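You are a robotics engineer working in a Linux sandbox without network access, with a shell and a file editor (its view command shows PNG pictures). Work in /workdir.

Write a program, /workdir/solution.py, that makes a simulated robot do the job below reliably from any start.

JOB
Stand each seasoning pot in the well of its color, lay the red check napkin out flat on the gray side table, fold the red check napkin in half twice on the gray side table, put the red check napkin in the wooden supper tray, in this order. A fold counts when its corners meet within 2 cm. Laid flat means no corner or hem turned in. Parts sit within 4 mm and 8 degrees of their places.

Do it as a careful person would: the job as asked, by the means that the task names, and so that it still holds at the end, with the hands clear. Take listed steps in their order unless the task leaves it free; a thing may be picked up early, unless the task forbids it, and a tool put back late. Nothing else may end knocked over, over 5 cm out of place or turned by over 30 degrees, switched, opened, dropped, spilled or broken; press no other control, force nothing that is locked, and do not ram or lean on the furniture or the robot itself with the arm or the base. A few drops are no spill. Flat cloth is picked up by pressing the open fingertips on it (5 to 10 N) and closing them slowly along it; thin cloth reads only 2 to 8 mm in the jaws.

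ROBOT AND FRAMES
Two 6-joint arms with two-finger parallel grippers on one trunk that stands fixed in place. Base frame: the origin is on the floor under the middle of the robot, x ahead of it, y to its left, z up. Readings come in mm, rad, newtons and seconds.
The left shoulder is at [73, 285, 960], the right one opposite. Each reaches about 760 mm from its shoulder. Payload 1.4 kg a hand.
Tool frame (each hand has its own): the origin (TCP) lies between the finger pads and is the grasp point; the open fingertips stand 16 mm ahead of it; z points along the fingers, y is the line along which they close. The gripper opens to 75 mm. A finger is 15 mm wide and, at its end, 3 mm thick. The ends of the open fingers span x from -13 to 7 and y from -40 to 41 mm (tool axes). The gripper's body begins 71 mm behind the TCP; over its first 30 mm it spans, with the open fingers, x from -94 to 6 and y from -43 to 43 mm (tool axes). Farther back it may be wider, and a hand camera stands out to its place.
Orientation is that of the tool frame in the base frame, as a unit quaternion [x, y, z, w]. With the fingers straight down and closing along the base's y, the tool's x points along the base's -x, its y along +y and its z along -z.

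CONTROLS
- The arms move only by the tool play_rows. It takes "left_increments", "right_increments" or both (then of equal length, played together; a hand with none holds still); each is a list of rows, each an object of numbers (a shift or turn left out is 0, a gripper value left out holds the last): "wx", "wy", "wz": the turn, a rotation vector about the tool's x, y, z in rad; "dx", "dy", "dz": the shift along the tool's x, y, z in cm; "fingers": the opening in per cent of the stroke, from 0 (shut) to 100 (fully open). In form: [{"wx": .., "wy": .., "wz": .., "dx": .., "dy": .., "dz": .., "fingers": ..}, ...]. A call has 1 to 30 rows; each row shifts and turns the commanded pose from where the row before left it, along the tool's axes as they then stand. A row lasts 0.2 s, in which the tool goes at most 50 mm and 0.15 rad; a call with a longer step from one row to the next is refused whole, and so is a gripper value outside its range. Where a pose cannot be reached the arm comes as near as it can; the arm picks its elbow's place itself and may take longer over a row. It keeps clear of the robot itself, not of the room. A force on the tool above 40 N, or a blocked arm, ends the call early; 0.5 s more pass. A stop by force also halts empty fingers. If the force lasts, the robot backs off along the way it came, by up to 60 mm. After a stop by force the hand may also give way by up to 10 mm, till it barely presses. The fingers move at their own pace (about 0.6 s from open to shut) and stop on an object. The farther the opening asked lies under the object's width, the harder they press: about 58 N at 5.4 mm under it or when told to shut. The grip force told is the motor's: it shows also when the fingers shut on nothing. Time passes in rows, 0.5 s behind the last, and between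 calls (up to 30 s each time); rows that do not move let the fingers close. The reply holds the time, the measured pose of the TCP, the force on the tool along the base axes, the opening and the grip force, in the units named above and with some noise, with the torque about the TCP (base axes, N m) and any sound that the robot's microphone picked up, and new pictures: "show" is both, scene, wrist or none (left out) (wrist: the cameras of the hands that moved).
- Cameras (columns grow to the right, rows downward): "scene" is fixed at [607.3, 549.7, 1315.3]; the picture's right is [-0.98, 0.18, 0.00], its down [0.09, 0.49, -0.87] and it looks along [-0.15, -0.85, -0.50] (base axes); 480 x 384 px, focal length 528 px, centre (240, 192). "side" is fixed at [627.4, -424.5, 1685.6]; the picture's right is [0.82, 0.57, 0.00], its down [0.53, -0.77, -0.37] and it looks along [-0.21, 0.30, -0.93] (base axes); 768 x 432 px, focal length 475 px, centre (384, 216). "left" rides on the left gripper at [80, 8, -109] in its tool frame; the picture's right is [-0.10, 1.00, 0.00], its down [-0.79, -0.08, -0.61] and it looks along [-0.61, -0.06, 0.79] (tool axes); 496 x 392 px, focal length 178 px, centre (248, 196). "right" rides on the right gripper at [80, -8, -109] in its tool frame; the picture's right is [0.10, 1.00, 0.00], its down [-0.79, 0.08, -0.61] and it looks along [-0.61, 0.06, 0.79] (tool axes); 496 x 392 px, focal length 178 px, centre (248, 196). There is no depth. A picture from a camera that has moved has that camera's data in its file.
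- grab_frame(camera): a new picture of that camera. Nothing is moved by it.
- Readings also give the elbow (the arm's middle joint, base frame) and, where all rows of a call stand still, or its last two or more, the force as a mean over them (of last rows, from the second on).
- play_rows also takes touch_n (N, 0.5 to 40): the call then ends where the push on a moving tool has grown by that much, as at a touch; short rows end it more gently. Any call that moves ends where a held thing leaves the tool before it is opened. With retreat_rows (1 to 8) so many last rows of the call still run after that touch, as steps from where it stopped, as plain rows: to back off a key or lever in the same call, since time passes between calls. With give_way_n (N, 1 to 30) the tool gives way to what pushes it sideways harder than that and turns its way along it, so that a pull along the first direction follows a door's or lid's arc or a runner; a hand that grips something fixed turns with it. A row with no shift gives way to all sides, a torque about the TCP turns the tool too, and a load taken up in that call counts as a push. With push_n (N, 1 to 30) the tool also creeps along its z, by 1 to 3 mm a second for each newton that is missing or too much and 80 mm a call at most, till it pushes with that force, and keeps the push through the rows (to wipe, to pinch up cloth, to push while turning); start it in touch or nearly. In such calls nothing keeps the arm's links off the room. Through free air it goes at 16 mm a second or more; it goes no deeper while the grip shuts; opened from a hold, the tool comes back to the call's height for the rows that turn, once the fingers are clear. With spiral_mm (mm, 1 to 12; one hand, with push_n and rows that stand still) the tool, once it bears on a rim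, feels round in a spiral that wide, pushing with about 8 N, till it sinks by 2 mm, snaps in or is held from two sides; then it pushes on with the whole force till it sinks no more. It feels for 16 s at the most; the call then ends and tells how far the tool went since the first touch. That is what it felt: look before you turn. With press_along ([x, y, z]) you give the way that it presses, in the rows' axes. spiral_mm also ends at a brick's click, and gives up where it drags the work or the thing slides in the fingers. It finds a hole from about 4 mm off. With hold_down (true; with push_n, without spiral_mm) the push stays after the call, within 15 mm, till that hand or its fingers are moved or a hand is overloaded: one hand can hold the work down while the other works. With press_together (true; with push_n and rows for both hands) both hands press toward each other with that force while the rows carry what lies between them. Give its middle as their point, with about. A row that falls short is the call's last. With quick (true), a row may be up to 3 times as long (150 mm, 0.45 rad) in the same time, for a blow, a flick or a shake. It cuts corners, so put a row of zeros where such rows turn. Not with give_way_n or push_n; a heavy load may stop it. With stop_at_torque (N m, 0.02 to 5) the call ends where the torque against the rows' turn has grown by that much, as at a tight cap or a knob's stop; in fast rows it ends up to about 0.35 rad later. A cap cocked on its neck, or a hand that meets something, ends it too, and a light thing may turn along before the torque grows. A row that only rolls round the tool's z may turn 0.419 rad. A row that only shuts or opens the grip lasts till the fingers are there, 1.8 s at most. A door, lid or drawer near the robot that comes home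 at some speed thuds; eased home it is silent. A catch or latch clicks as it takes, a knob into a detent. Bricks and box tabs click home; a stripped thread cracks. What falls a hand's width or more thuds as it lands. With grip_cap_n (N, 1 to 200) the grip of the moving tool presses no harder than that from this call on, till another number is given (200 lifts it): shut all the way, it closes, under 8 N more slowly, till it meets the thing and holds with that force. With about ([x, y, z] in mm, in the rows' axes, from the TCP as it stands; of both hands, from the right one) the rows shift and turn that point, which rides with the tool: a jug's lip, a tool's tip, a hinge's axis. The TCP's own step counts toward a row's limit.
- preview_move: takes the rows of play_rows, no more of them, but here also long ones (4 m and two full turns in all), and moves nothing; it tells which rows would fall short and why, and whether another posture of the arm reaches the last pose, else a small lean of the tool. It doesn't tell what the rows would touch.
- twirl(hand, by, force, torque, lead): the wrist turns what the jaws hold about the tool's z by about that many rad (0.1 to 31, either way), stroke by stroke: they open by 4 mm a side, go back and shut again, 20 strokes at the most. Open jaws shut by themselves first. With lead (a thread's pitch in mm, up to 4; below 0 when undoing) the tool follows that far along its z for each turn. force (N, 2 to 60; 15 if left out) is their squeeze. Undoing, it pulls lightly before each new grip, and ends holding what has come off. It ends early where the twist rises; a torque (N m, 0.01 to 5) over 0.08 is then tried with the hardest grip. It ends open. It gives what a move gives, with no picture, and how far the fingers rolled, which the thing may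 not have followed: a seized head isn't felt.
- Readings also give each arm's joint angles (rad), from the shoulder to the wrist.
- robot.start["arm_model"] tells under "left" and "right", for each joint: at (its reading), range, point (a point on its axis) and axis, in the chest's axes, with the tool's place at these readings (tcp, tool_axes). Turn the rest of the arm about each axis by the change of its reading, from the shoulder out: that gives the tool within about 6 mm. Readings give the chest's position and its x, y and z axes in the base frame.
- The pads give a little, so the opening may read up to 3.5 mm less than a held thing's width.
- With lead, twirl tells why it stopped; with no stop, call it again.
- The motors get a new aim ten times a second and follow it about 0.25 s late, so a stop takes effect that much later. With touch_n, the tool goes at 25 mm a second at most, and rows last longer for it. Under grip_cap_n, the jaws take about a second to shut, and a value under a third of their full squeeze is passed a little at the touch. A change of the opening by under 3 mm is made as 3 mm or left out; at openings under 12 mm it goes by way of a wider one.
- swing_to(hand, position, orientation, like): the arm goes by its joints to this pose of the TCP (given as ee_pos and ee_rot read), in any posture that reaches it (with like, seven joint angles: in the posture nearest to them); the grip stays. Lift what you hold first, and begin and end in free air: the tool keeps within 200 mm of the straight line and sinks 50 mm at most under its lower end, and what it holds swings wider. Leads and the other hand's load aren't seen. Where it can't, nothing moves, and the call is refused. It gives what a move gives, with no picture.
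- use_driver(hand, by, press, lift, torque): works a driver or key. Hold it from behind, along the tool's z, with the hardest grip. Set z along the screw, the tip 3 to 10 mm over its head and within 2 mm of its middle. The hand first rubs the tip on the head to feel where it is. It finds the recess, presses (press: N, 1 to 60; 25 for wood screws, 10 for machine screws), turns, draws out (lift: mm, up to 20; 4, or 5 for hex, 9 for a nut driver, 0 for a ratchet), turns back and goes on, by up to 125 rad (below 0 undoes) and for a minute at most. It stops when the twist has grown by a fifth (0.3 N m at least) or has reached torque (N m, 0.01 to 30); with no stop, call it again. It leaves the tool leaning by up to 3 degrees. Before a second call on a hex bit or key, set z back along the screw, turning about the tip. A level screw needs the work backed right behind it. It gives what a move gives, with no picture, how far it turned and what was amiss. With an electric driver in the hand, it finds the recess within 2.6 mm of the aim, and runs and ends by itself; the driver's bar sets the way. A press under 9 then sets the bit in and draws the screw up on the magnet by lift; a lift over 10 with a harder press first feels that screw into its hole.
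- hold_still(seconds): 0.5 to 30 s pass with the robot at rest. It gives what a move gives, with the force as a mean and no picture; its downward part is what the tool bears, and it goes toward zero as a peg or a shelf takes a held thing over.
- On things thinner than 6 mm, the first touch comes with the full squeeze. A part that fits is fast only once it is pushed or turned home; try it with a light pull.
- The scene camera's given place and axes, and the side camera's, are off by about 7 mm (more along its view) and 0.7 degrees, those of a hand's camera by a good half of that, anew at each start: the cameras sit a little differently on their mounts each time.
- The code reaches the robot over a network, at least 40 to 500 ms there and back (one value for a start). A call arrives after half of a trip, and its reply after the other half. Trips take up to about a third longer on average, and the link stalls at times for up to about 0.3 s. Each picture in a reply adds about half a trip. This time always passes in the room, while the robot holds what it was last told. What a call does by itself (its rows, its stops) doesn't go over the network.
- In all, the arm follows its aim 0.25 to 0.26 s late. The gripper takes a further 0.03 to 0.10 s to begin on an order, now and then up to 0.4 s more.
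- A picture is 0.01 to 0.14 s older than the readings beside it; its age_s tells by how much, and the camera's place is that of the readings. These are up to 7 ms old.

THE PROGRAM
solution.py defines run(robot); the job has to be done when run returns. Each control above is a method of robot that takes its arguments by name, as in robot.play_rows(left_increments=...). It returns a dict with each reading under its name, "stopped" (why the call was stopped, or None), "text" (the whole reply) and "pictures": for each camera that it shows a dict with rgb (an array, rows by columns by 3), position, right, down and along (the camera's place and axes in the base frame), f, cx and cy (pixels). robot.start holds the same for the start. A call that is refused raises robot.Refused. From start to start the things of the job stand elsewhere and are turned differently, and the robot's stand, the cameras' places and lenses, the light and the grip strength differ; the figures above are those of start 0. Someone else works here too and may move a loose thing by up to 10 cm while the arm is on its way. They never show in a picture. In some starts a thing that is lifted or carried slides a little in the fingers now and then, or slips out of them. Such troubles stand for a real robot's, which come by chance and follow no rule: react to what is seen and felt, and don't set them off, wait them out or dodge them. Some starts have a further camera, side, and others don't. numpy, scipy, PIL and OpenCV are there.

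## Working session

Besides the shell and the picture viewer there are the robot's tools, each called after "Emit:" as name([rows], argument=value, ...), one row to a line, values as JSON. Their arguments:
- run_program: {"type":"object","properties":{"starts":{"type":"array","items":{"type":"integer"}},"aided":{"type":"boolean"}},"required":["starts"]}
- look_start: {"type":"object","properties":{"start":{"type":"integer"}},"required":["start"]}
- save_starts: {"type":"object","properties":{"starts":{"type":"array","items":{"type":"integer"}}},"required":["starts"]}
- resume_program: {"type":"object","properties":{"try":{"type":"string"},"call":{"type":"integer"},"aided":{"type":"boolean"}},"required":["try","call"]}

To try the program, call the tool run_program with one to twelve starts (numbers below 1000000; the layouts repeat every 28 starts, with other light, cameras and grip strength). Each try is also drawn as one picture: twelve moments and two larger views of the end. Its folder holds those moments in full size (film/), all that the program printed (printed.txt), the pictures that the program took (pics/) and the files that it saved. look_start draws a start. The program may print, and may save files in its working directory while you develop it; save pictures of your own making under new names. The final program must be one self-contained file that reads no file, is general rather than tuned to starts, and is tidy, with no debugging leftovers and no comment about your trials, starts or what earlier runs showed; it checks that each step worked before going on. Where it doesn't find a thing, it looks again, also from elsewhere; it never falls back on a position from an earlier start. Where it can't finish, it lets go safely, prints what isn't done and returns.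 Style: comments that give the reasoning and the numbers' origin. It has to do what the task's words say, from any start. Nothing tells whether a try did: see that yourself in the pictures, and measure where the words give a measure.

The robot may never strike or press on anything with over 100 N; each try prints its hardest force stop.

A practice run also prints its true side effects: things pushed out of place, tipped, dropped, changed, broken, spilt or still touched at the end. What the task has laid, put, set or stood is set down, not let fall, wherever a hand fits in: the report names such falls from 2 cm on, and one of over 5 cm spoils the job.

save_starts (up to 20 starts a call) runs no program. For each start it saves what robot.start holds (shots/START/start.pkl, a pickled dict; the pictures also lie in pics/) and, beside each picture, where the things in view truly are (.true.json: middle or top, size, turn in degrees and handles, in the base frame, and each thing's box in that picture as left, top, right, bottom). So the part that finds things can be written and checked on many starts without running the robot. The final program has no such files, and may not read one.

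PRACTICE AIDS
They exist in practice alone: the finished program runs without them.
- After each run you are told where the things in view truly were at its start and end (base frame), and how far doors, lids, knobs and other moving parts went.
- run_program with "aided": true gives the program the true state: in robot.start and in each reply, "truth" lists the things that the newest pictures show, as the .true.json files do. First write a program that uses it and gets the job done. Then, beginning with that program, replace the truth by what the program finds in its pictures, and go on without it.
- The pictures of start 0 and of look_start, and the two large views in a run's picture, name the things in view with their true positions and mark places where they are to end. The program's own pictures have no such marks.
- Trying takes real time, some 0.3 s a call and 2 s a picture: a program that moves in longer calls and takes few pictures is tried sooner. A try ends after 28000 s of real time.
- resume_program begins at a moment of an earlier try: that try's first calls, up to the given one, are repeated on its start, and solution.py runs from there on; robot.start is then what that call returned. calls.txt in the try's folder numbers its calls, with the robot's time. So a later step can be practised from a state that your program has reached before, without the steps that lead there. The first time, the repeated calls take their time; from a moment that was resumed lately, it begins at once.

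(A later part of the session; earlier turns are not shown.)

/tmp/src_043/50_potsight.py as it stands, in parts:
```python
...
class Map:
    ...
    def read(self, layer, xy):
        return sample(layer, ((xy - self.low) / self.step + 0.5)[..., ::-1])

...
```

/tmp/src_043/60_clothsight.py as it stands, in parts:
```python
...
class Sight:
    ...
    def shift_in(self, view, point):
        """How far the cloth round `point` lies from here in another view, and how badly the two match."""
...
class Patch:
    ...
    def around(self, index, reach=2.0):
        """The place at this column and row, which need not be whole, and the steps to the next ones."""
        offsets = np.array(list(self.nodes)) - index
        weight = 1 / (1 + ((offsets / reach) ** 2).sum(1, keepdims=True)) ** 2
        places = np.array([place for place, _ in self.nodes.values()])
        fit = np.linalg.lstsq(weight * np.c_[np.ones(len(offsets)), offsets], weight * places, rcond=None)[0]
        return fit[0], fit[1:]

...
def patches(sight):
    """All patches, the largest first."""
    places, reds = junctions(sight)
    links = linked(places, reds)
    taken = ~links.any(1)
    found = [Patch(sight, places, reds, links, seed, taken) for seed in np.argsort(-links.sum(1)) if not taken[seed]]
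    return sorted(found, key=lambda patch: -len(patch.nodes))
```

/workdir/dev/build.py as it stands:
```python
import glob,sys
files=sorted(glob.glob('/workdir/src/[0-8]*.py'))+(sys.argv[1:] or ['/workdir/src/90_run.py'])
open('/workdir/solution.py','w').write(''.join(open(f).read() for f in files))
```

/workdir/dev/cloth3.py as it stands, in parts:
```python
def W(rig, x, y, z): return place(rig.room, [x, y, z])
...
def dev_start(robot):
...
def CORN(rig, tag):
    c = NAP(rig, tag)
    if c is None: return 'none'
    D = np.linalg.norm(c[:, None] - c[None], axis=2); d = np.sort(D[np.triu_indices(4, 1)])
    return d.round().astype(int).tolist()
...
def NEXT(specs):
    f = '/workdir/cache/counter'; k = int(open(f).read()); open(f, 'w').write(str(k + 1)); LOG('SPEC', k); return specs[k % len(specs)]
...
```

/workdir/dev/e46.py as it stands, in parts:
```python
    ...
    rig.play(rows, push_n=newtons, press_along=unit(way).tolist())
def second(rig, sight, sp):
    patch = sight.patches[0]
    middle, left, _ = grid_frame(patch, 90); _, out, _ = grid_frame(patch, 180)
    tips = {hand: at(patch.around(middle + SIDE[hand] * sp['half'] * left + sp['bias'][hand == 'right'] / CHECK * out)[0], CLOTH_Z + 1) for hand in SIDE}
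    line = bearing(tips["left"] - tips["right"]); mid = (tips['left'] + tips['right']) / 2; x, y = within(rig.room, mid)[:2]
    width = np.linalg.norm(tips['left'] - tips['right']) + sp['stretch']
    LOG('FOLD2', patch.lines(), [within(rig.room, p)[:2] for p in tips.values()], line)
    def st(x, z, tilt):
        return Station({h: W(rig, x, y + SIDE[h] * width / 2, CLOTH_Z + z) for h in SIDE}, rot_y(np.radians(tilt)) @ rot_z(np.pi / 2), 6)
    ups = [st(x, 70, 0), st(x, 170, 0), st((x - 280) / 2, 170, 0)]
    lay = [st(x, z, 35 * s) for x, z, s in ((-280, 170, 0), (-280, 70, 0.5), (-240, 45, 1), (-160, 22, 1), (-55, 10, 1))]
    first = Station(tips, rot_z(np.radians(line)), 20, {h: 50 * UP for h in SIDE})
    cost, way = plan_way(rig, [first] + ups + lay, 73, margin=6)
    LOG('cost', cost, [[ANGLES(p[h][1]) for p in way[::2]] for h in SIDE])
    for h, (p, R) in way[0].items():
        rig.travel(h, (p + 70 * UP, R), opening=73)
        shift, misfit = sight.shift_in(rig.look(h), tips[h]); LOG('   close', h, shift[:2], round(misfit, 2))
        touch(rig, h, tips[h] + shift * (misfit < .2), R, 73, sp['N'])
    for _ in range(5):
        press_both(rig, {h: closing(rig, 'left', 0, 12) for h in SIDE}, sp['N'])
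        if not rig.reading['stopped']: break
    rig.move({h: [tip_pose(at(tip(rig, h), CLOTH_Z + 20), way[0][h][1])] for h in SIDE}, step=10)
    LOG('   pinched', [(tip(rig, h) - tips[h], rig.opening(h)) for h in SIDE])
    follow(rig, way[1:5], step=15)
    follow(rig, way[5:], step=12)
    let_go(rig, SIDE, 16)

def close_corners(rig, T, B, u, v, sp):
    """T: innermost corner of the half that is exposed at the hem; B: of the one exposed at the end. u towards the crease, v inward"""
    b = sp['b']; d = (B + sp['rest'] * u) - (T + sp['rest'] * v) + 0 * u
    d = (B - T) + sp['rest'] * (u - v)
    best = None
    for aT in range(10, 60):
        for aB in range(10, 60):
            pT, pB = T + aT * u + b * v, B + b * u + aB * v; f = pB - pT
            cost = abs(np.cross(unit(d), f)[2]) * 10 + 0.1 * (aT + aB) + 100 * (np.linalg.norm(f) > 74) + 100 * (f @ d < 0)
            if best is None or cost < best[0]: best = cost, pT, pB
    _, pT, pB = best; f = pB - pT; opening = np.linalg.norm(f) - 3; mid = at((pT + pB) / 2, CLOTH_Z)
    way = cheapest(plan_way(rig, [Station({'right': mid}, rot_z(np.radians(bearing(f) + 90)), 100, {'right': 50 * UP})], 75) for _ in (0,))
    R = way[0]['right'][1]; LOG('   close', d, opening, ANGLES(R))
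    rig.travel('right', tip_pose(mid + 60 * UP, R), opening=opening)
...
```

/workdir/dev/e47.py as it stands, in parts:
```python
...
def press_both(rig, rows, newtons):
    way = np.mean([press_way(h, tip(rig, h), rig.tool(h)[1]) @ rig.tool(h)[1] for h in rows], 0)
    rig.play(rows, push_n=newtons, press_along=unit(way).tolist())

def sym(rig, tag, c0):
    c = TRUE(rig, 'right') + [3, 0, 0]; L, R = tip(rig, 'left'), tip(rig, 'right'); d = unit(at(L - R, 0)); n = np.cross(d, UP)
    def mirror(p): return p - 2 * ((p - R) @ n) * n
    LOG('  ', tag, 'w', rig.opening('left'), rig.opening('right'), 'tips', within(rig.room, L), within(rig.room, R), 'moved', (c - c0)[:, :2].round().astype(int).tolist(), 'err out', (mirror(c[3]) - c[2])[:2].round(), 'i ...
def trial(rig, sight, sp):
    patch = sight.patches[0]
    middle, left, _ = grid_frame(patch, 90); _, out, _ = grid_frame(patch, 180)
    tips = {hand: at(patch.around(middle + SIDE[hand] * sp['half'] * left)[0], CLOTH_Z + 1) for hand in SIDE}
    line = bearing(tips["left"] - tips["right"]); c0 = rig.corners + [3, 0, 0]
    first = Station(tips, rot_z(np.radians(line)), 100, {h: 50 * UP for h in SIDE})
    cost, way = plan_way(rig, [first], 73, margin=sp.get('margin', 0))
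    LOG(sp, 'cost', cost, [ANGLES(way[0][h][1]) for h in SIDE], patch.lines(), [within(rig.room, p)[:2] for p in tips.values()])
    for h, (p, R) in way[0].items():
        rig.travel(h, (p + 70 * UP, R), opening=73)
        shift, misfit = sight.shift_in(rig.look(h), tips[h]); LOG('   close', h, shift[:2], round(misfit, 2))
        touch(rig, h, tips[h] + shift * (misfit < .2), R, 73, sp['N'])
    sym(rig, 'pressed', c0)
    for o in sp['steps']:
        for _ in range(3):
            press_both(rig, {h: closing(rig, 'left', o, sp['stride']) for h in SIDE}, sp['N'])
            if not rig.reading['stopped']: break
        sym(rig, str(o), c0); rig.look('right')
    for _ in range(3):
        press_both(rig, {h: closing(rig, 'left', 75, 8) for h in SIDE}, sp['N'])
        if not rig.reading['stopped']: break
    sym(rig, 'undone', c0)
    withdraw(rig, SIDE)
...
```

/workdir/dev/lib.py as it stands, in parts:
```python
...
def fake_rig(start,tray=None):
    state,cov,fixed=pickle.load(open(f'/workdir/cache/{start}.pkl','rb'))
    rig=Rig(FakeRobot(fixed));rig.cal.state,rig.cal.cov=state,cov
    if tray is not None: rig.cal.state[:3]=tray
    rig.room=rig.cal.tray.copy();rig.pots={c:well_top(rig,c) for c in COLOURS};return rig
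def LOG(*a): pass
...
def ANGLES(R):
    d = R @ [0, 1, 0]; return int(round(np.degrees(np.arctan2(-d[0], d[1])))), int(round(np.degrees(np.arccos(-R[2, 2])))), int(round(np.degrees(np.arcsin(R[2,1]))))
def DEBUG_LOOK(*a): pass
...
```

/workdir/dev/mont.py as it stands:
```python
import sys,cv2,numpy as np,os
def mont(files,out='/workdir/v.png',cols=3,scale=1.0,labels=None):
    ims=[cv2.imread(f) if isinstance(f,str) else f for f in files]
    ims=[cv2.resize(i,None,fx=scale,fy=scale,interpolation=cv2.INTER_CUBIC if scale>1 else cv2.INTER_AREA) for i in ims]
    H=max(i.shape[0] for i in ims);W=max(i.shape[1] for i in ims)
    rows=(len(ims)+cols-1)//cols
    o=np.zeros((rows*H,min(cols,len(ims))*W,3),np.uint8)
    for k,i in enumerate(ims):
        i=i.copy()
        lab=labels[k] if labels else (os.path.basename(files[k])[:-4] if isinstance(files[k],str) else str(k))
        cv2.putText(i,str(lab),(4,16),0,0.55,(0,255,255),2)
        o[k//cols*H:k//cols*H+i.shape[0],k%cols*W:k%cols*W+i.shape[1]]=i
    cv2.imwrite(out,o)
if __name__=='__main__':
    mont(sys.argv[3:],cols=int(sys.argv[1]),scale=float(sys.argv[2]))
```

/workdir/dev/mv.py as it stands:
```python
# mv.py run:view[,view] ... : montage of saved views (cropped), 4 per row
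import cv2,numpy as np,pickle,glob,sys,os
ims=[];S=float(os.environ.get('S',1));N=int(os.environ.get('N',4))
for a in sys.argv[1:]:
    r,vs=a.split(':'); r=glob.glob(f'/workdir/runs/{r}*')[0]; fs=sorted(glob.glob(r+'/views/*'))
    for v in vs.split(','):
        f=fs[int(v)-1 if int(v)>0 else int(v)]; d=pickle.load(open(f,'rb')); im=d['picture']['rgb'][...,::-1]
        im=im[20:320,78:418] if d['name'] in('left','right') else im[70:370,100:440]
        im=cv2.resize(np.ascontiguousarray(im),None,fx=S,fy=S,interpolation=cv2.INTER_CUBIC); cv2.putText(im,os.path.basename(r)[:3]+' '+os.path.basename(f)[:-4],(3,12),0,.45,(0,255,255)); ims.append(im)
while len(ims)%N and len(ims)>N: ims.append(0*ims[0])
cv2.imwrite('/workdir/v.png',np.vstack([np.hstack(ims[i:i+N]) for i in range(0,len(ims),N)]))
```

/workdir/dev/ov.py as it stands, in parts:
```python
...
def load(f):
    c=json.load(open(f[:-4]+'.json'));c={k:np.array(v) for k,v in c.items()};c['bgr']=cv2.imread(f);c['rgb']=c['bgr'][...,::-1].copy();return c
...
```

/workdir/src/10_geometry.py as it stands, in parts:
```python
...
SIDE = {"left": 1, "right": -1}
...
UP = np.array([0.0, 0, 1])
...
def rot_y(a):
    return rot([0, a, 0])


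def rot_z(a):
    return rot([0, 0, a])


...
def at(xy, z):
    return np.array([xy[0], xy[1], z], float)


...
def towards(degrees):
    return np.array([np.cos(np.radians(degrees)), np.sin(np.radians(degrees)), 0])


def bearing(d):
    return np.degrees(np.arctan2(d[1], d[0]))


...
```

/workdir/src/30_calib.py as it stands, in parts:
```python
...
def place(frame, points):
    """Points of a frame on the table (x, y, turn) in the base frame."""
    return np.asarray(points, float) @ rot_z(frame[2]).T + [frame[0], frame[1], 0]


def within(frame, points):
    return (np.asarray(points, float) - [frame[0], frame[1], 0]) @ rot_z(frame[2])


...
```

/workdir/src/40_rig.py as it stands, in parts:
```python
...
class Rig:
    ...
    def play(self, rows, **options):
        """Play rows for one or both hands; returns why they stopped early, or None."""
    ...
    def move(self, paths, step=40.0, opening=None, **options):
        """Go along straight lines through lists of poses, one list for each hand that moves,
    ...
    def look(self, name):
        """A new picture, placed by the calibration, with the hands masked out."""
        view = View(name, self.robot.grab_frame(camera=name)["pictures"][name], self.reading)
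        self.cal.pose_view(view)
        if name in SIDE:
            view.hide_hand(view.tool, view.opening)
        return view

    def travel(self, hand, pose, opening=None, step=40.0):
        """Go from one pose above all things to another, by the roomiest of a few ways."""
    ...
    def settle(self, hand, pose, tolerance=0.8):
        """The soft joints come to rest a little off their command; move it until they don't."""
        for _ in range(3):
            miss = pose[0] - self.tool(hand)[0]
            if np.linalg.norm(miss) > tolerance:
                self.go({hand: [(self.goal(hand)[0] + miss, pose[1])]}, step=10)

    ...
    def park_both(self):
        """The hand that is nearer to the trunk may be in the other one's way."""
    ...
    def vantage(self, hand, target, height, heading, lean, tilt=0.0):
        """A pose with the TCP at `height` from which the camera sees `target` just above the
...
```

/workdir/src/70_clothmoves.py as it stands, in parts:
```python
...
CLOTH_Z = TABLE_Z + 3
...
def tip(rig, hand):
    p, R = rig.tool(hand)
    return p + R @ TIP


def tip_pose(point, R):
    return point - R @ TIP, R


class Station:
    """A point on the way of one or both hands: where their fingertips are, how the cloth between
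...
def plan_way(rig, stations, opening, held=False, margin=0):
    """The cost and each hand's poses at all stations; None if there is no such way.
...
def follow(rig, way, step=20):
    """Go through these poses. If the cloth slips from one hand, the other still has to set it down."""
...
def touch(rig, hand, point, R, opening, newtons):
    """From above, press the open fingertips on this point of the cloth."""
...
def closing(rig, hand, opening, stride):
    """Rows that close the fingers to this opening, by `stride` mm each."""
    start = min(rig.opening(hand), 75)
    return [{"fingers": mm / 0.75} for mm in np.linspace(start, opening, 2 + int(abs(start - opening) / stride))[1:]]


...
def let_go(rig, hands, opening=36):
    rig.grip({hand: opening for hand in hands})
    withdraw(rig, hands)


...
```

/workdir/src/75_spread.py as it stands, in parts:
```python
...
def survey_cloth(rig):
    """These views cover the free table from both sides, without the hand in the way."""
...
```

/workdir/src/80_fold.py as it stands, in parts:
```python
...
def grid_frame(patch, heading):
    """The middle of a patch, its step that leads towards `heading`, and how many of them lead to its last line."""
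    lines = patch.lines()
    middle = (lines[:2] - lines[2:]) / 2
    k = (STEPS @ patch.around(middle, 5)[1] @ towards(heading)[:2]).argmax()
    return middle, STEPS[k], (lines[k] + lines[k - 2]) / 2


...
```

View /workdir/v.png

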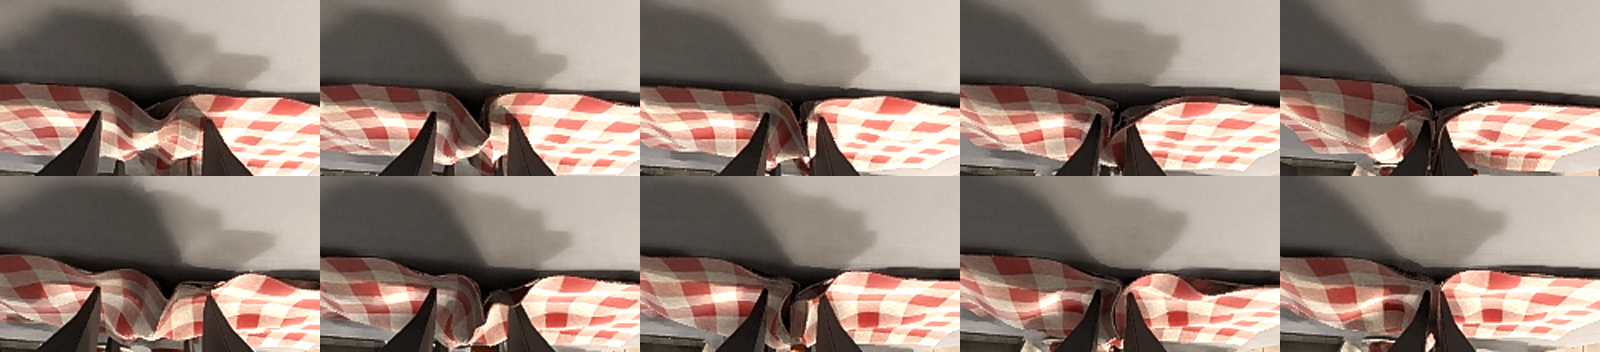

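```bash
cd /workdir; cat > dev/t48.py <<'E'
from lib import *
for tx,ty in ((580,-380),(530,-330),(530,-380),(480,-330),(530,-430),(530,-480),(580,-330),(580,-480)):
    rig=fake_rig(108,[tx,ty,0]); out=[]
    for x in (-70,-100,-125):
        for y in (300,350):
            tips={h:place(rig.room,[x,y+SIDE[h]*55,CLOTH_Z]) for h in SIDE}
            p=plan_way(rig,[Station(tips,rot_z(np.pi/2),100,{h:50*UP for h in SIDE})],73)
            out.append('%d,%d:'%(x,y)+(str(round(p[0]))+str([ANGLES(p[1][0][h][1])[:2] for h in SIDE]).replace(' ','') if p else 'none'))
    print(tx,ty,*out)
E
cd dev; python3 t48.py; cd ..; python3 - <<'E'
s=open('dev/e47.py').read()
s=s[:s.index('def trial')]+'''
def second(rig, sight, sp):
    patch = sight.patches[0]
    middle, left, _ = grid_frame(patch, 90); _, out, _ = grid_frame(patch, 180); c0 = rig.corners + [3, 0, 0]
    tips = {hand: at(patch.around(middle + SIDE[hand] * sp['half'] * left)[0], CLOTH_Z + 1) for hand in SIDE}
    line = bearing(tips["left"] - tips["right"]); mid = (tips['left'] + tips['right']) / 2; x, y = within(rig.room, mid)[:2]
    width = np.linalg.norm(tips['left'] - tips['right']) + sp['stretch']
    def st(x, z, tilt):
        return Station({h: W(rig, x, y + SIDE[h] * width / 2, CLOTH_Z + z) for h in SIDE}, rot_y(np.radians(tilt)) @ rot_z(np.pi / 2), 6)
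    ups = [st(x, 70, 0), st(x, 170, 0), st((x - 280) / 2, 170, 0)]
    lay = [st(x, z, 35 * s) for x, z, s in ((-280, 170, 0), (-280, 70, 0.5), (-240, 45, 1), (-160, 22, 1), (-65, 10, 1))]
    first = Station(tips, rot_z(np.radians(line)), 20, {h: 50 * UP for h in SIDE})
    cost, way = plan_way(rig, [first] + ups + lay, 73, margin=0)
    LOG('cost', cost, [[ANGLES(p[h][1]) for p in way[::2]] for h in SIDE])
    for h, (p, R) in way[0].items():
        rig.travel(h, (p + 70 * UP, R), opening=73)
        shift, misfit = sight.shift_in(rig.look(h), tips[h]); LOG('   close', h, shift[:2], round(misfit, 2))
        tips[h] = tips[h] + shift * (misfit < .25)
        touch(rig, h, tips[h], R, 73, sp['N'])
    sym(rig, 'pressed', c0)
    for _ in range(3):
        press_both(rig, {h: closing(rig, 'left', sp['narrow'], sp['stride']) for h in SIDE}, sp['N'])
        if not rig.reading['stopped']: break
    sym(rig, 'ridge', c0)
    d = towards(line)
    crest = {h: tip_pose(at(tip(rig, h) + ((tips[h] - tip(rig, h)) @ d) * d * sp['back'], CLOTH_Z + sp['up']), way[0][h][1]) for h in SIDE}
    rig.move({h: [crest[h]] for h in SIDE}, step=10)
    for h in SIDE: rig.settle(h, crest[h], 1)
    sym(rig, 'raised', c0); rig.look('right')
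    for _ in range(3):
        if not rig.play({h: closing(rig, 'left', 0, 5) for h in SIDE}): break
    sym(rig, 'shut', c0); rig.look('right')
    follow(rig, way[1:5], step=15); DEBUG_LOOK(rig, 'hang'); rig.look('right')
    follow(rig, way[5:], step=12)
    let_go(rig, SIDE, 16)
def peek(rig, tag, x=-130, y=320):
    rig.travel('right', rig.vantage('right', W(rig, x + 45, y, 740), 880, 5, 0), opening=75); rig.look('right'); return CORN(rig, tag)
def run(robot):
    rig = dev_start(robot)
    sp = NEXT(eval(open('/workdir/cache/specs').read())); LOG(sp)
    sight = survey_cloth(rig); out = [CORN(rig, 'before')[:2]]
    second(rig, sight, sp)
    rig.park_both(); out.append(peek(rig, 'laid'))
    print(sp, *out)
'''
open('dev/e48.py','w').write(s)
E
cat > cache/specs <<'E'
[dict(half=3.7,N=8,stretch=0,narrow=24,stride=8,up=5,back=0.5), dict(half=3.7,N=8,stretch=0,narrow=18,stride=8,up=4,back=0.5)]
E
echo 0 > cache/counter; python3 dev/build.py dev/devtools.py dev/cloth3.py dev/e48.py
```

```text
580 -380 -70,300:7[(-90,36),(90,36)] -70,350:13[(-90,20),(90,44)] -100,300:7[(-90,44),(90,28)] -100,350:2[(-90,36),(90,36)] -125,300:7[(-90,44),(90,28)] -125,350:2[(-90,36),(90,36)]
530 -330 -70,300:7[(-90,36),(90,36)] -70,350:13[(-90,20),(90,44)] -100,300:7[(-90,44),(90,28)] -100,350:2[(-90,36),(90,36)] -125,300:7[(-90,44),(90,28)] -125,350:2[(-90,36),(90,36)]
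530 -380 -70,300:7[(-90,36),(90,36)] -70,350:13[(-90,20),(90,44)] -100,300:7[(-90,44),(90,28)] -100,350:2[(-90,36),(90,36)] -125,300:7[(-90,44),(90,28)] -125,350:2[(-90,36),(90,36)]
480 -330 -70,300:7[(-90,36),(90,36)] -70,350:13[(-90,20),(90,44)] -100,300:7[(-90,44),(90,28)] -100,350:2[(-90,36),(90,36)] -125,300:7[(-90,44),(90,28)] -125,350:2[(-90,36),(90,36)]
530 -430 -70,300:7[(-90,36),(90,36)] -70,350:13[(-90,20),(90,44)] -100,300:7[(-90,44),(90,28)] -100,350:2[(-90,36),(90,36)] -125,300:7[(-90,44),(90,28)] -125,350:2[(-90,36),(90,36)]
530 -480 -70,300:7[(-90,36),(90,36)] -70,350:13[(-90,20),(90,44)] -100,300:11[(-90,36),(90,28)] -100,350:2[(-90,36),(90,36)] -125,300:7[(-90,44),(90,28)] -125,350:2[(-90,36),(90,36)]
580 -330 -70,300:7[(-90,36),(90,36)] -70,350:13[(-90,20),(90,44)] -100,300:7[(-90,44),(90,28)] -100,350:2[(-90,36),(90,36)] -125,300:7[(-90,44),(90,28)] -125,350:2[(-90,36),(90,36)]
580 -480 -70,300:63[(-75,36),(90,36)] -70,350:58[(-75,36),(90,44)] -100,300:7[(-90,44),(90,28)] -100,350:2[(-90,36),(90,36)] -125,300:11[(-90,36),(90,28)] -125,350:2[(-90,36),(90,36)]
```

Emit:
resume_program(try="083_start108", call=370, aided=true)

```text
start 108: the program ran to its end; ended at 691 s after 52 calls; force stops 0; side effects: none; picture: runs/111_start108/film.png
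truly, at the start (base frame, mm): white seasoning pot middle [388.0, -359.0, 768.0], turned -174.0 degrees; black seasoning pot middle [417.0, -159.0, 768.0], turned 23.0 degrees; red seasoning pot middle [397.0, -442.0, 768.0], turned -106.0 degrees; green seasoning pot middle [351.0, -240.0, 768.0], turned 18.0 degrees; red check napkin middle [528.0, 26.0, 759.0], its own corners [[471.0, 19.0, 745.0], [530.0, -49.0, 741.0], [580.0, -23.0, 745.0], [505.0, 168.0, 742.0]], 23% lying open; gray side table top [535.0, 115.0, 740.0], turned -90.0 degrees; wooden supper tray top [607.0, -330.0, 745.0], turned -90.0 degrees; wooden supper tray middle [580.0, -330.0, 752.0], turned -90.0 degrees; piston ring middle [470.0, 220.0, 744.0], turned -90.0 degrees; hand wheel middle [397.0, 335.0, 747.0], turned -90.0 degrees; roll of ground lamb middle [560.0, 217.0, 777.0], turned -90.0 degrees; piston middle [475.0, 305.0, 757.0], turned -90.0 degrees; small ceramic coaster middle [560.0, 217.0, 743.0], turned 0.0 degrees; stuffer barrel middle [560.0, 299.0, 782.0], turned -90.0 degrees; stuffing nozzle middle [400.0, 432.0, 750.0], turned 0.0 degrees
truly, at the end (base frame, mm): white seasoning pot middle [469.0, -249.0, 774.0], turned 171.0 degrees; black seasoning pot middle [469.0, -302.0, 774.0], turned 23.0 degrees; red seasoning pot middle [470.0, -356.0, 774.0], turned -31.0 degrees; green seasoning pot middle [470.0, -411.0, 774.0], turned 18.0 degrees; red check napkin middle [452.0, 117.0, 758.0], its own corners [[392.0, 95.0, 741.0], [396.0, 104.0, 741.0], [474.0, 58.0, 741.0], [469.0, 58.0, 741.0]], 20% lying open; gray side table top [535.0, 115.0, 740.0], turned -90.0 degrees; wooden supper tray top [607.0, -330.0, 745.0], turned -90.0 degrees; roll of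 ground lamb middle [560.0, 217.0, 777.0], turned -90.0 degrees; piston ring middle [470.0, 220.0, 744.0], turned -90.0 degrees; small ceramic coaster middle [560.0, 217.0, 743.0], turned 0.0 degrees; hand wheel middle [397.0, 335.0, 747.0], turned -90.0 degrees; stuffing nozzle middle [400.0, 432.0, 750.0], turned 0.0 degrees; stuffer barrel middle [560.0, 299.0, 782.0], turned -90.0 degrees; piston middle [475.0, 305.0, 757.0], turned -90.0 degrees; wooden supper tray middle [580.0, -330.0, 752.0], turned -90.0 degrees; spindle middle [405.0, 540.0, 784.0], turned 0.0 degrees
{'half': 3.7, 'N': 8, 'stretch': 0, 'narrow': 24, 'stride': 8, 'up': 5, 'back': 0.5} [6, 7] [5, 10, 85, 86, 90, 91]
```

Emit:
resume_program(try="083_start108", call=370, aided=true)

```text
start 108: the program ran to its end; ended at 690 s after 55 calls; force stops 0; side effects: none; picture: runs/112_start108/film.png
truly, at the start (base frame, mm): white seasoning pot middle [388.0, -359.0, 768.0], turned -174.0 degrees; black seasoning pot middle [417.0, -159.0, 768.0], turned 23.0 degrees; red seasoning pot middle [397.0, -442.0, 768.0], turned -106.0 degrees; green seasoning pot middle [351.0, -240.0, 768.0], turned 18.0 degrees; red check napkin middle [528.0, 26.0, 759.0], its own corners [[471.0, 19.0, 745.0], [530.0, -49.0, 741.0], [580.0, -23.0, 745.0], [505.0, 168.0, 742.0]], 23% lying open; gray side table top [535.0, 115.0, 740.0], turned -90.0 degrees; wooden supper tray top [607.0, -330.0, 745.0], turned -90.0 degrees; wooden supper tray middle [580.0, -330.0, 752.0], turned -90.0 degrees; piston ring middle [470.0, 220.0, 744.0], turned -90.0 degrees; hand wheel middle [397.0, 335.0, 747.0], turned -90.0 degrees; roll of ground lamb middle [560.0, 217.0, 777.0],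 turned -90.0 degrees; piston middle [475.0, 305.0, 757.0], turned -90.0 degrees; small ceramic coaster middle [560.0, 217.0, 743.0], turned 0.0 degrees; stuffer barrel middle [560.0, 299.0, 782.0], turned -90.0 degrees; stuffing nozzle middle [400.0, 432.0, 750.0], turned 0.0 degrees
truly, at the end (base frame, mm): white seasoning pot middle [469.0, -249.0, 774.0], turned 171.0 degrees; black seasoning pot middle [469.0, -302.0, 774.0], turned 23.0 degrees; red seasoning pot middle [470.0, -356.0, 774.0], turned -31.0 degrees; green seasoning pot middle [470.0, -411.0, 774.0], turned 18.0 degrees; red check napkin middle [471.0, -20.0, 745.0], its own corners [[379.0, -59.0, 741.0], [397.0, -75.0, 742.0], [402.0, -89.0, 741.0], [390.0, -70.0, 747.0]], 26% lying open; gray side table top [535.0, 115.0, 740.0], turned -90.0 degrees; wooden supper tray top [607.0, -330.0, 745.0], turned -90.0 degrees; roll of ground lamb middle [560.0, 217.0, 777.0], turned -90.0 degrees; piston ring middle [470.0, 220.0, 744.0], turned -90.0 degrees; small ceramic coaster middle [560.0, 217.0, 743.0], turned 0.0 degrees; hand wheel middle [397.0, 335.0, 747.0], turned -90.0 degrees; stuffing nozzle middle [400.0, 432.0, 750.0], turned 0.0 degrees; stuffer barrel middle [560.0, 299.0, 782.0], turned -90.0 degrees; piston middle [475.0, 305.0, 757.0], turned -90.0 degrees; wooden supper tray middle [580.0, -330.0, 752.0], turned -90.0 degrees; spindle middle [405.0, 540.0, 784.0], turned 0.0 degrees
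{'half': 3.7, 'N': 8, 'stretch': 0, 'narrow': 18, 'stride': 8, 'up': 4, 'back': 0.5} [6, 7] [10, 15, 17, 23, 24, 38]
```

```bash
cd /workdir; for d in $(ls -d runs/* | tail -2); do cut -c1-190 $d/log.txt | tail -n +5; done; python3 dev/mv.py 111:7,8,10,11 112:7,8,10,11
```

```text
cost 48.63887029664015 [[(-76, 36), (-90, 36), (-90, 20), (-90, 44), (-93, 26)], [(89, 36), (90, 36), (90, 52), (90, 54), (87, 39)]]
   close left [-5.7  2.5] 0.18
   pressed left [-73.7 389.1] (-76, 37) [-0.6 -0.8 -6.5] tilts [0.2] [0.03, 0.05, 0.0]
   close right [-4.5 13. ] 0.11
   pressed right [-74.3 287.2] (90, 38) [6.4 3.9 2.1] tilts [-0.5 -0.4 -0.1] [-0.01, -0.29, -0.07]
   pressed w 72.0 71.8 tips [-74.4 387.9 737.5] [-68.  291.1 746.1] moved [[2, -1], [5, 6], [7, 12], [7, 0]] err out [4. 5.] in [11.  8.]
   ridge w 24.0 24.1 tips [-71.  383.9 735.9] [-65.3 294.1 745.1] moved [[31, 0], [-13, 3], [-13, 9], [36, 1]] err out [0. 5.] in [6. 8.]
   raised w 23.9 24.2 tips [-71.4 387.5 747.2] [-67.6 289.1 746.6] moved [[27, -2], [-15, -2], [-15, 3], [31, -1]] err out [1. 3.] in [6. 4.]
   shut w 2.4 8.6 tips [-72.  388.3 747.1] [-67.8 288.3 746.7] moved [[33, -6], [-21, -3], [-21, 2], [39, -5]] err out [-1.  0.] in [6. 2.]
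NAP hang view 9 [[-299, 329, 743], [-273, 321, 751], [-262, 261, 790], [-284, 262, 794]] 0.1 933.0 sides [86, 28, 72, 22] t 665.2 real 139 call 0
NAP laid view 11 [[-193, 427, 741], [-189, 436, 741], [-111, 390, 741], [-116, 390, 741]] 0.2 805.0 sides [85, 10, 91, 5] t 690.3 real 211 call 0
cost 48.19651330372169 [[(-76, 36), (-90, 36), (-90, 20), (-90, 44), (-93, 26)], [(89, 36), (90, 36), (90, 52), (90, 54), (87, 39)]]
   close left [-5.5  2. ] 0.18
   pressed left [-74.  389.1] (-76, 37) [-1.1  0.5 -6.6] tilts [0.2] [0.05, 0.01, 0.04]
   close right [-4.5 12.5] 0.1
   pressed right [-74.8 287.1] (90, 38) [5.5 4.1 1.6] tilts [-0.6 -0.4 -0.3 -0.1] [-0.01, -0.27, -0.08]
   pressed w 72.0 71.8 tips [-75.  389.3 737.3] [-69.2 291.2 745.6] moved [[3, -1], [4, 6], [6, 12], [8, -1]] err out [1. 2.] in [9. 5.]
   ridge w 19.1 16.3 tips [-70.5 385.5 735.3] [-65.4 294.5 744.8] moved [[28, 6], [-16, 2], [-17, 7], [39, 4]] err out [0. 8.] in [11. 13.]
   raised w 16.2 16.6 tips [-69.4 387.1 747.8] [-66.2 290.2 746.4] moved [[25, 6], [-17, -3], [-19, 2], [35, 4]] err out [4. 8.] in [12. 13.]
   shut w 2.3 2.9 tips [-68.9 386.3 748.9] [-69.2 287.8 746.2] moved [[20, 15], [-28, -12], [-40, -16], [34, 10]] err out [18. 24.] in [21. 21.]
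NAP hang view 9 [[-282, 276, 783], [-279, 262, 798], [-287, 251, 802], [-288, 271, 795]] 0.08 935.0 sides [14, 21, 14, 21] t 664.0 real 147 call 0
NAP laid view 11 [[-206, 273, 741], [-188, 257, 742], [-183, 243, 741], [-195, 262, 747]] 0.26 764.0 sides [17, 24, 15, 23] t 689.5 real 205 call 0
```

View /workdir/v.png

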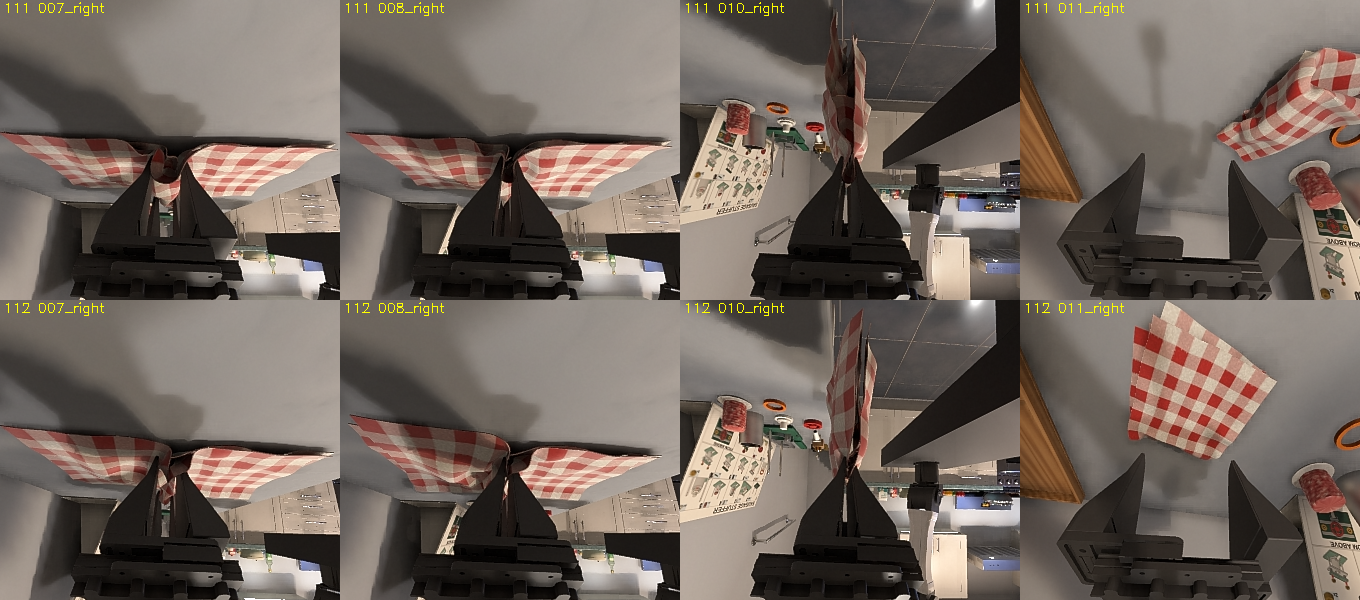

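```bash
cd /workdir; python3 - <<'E'
import pickle,glob,cv2,numpy as np
for f in sorted(glob.glob('runs/111*/views/*'))[6:10]:
    d=pickle.load(open(f,'rb')); r=d['reading']; print(f[-13:],r['t'],r['left_gripper_width'],r['right_gripper_width'],r['left_grasp_force'],r['right_grasp_force'],r['stopped'])
ims=[]
for f in ['111_start108/views/007_right','111_start108/views/008_right','111_start108/views/010_right','112_start108/views/007_right','112_start108/views/008_right','112_start108/views/010_right']:
    d=pickle.load(open(f'/workdir/runs/{f}.pkl','rb')); im=d['picture']['rgb'][...,::-1][135:235,195:295]
    ims.append(cv2.resize(np.clip(im*1.5,0,255).astype(np.uint8),None,fx=4,fy=4,interpolation=cv2.INTER_CUBIC))
cv2.imwrite('/workdir/v.png',np.vstack([np.hstack(ims[:3]),np.hstack(ims[3:])]))
E
tail -32 runs/111_start108/calls.txt | cut -c1-150 | head -20
```

```text
007_right.pkl 650.6 23.9 24.2 0.1 0.3 None
008_right.pkl 658.4 2.4 8.6 50.6 42.7 None
009_scene.pkl 665.2 2.4 8.4 51.2 42.6 None
010_right.pkl 665.2 2.4 8.4 51.2 42.6 None
391 634.5 s play_rows
392 634.6 s grab_frame
393 635.9 s play_rows
394 637.2 s play_rows
395 638.6 s play_rows
396 640.3 s play_rows
397 641.3 s play_rows
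398 642.4 s play_rows
399 642.6 s grab_frame
400 645.4 s play_rows
401 645.6 s grab_frame
402 646.8 s play_rows
403 647.9 s play_rows
404 648.8 s play_rows
405 649.8 s play_rows
406 650.6 s play_rows
407 650.8 s grab_frame
408 651.0 s grab_frame
409 658.4 s play_rows
410 658.6 s grab_frame
```

View /workdir/v.png

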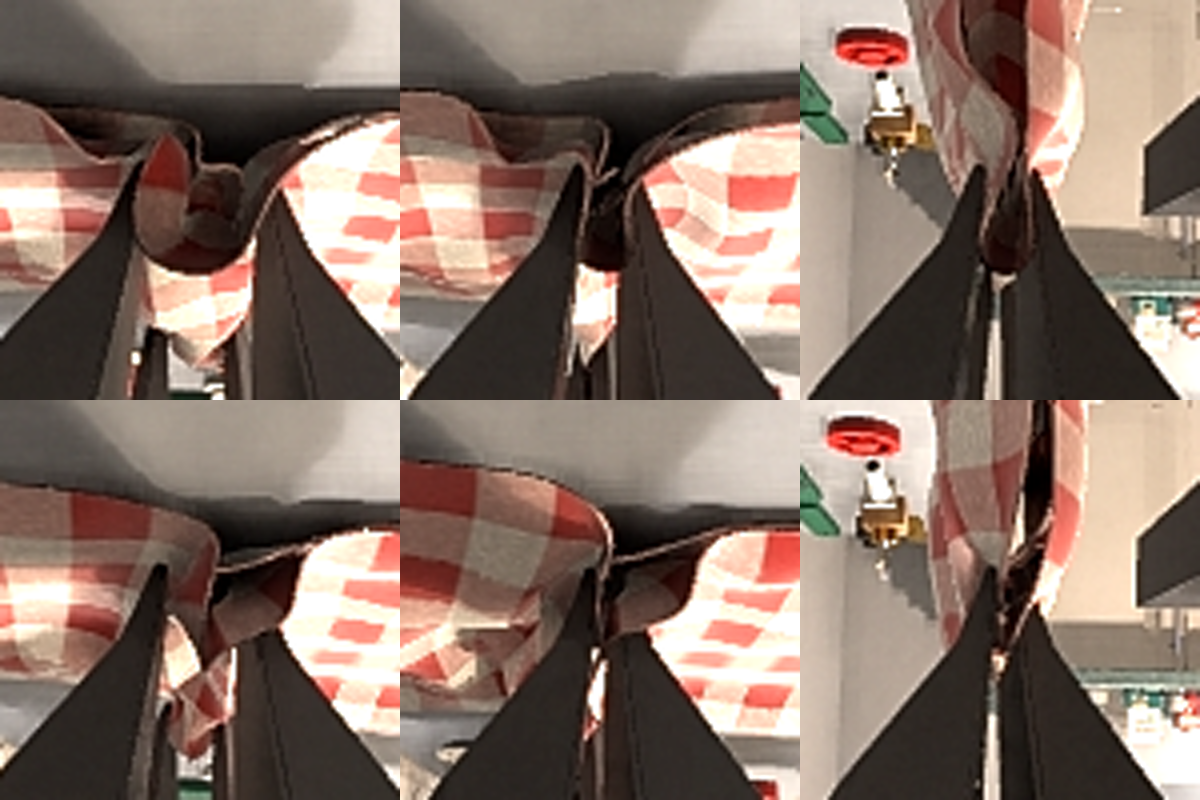

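```bash
cd /workdir; cat runs/*/log.txt | grep -E "^   (pinched|crest)" | grep -oE " w [0-9.]+" | awk '{print int($2*2)/2}' | sort -n | uniq -c | tr '\n' ';'; echo; cat runs/*/log.txt | grep -E "^   taut" | awk '{print int($4); print int($5)}' | sort -n | uniq -c | tr '\n' ';'; python3 - <<'E'
import pickle,glob,cv2,numpy as np
ims=[]
for f,box in [('109_start108/views/016_right',(40,170,220,350)),('109_start108/views/017_right',(60,190,225,355)),('106_start108/views/013_right',(90,220,185,315))]:
    d=pickle.load(open(f'/workdir/runs/{f}.pkl','rb')); im=d['picture']['rgb'][...,::-1][box[0]:box[1],box[2]:box[3]]
    ims.append(cv2.resize(np.clip(im*1.4,0,255).astype(np.uint8),None,fx=4,fy=4,interpolation=cv2.INTER_LANCZOS4))
cv2.imwrite('/workdir/v.png',np.hstack(ims))
E
```

```text
     59 0;      2 0.5;      8 1;    119 1.5;    177 2;     43 2.5;     29 3;      8 3.5;      3 4;      1 4.5;      1 5.5;      1 6;      1 7;      3 7.5;      1 8;      1 12;
      3 0;    107 1;    197 2;     33 3;      2 4;      2 5;      1 7;      1 12;
```

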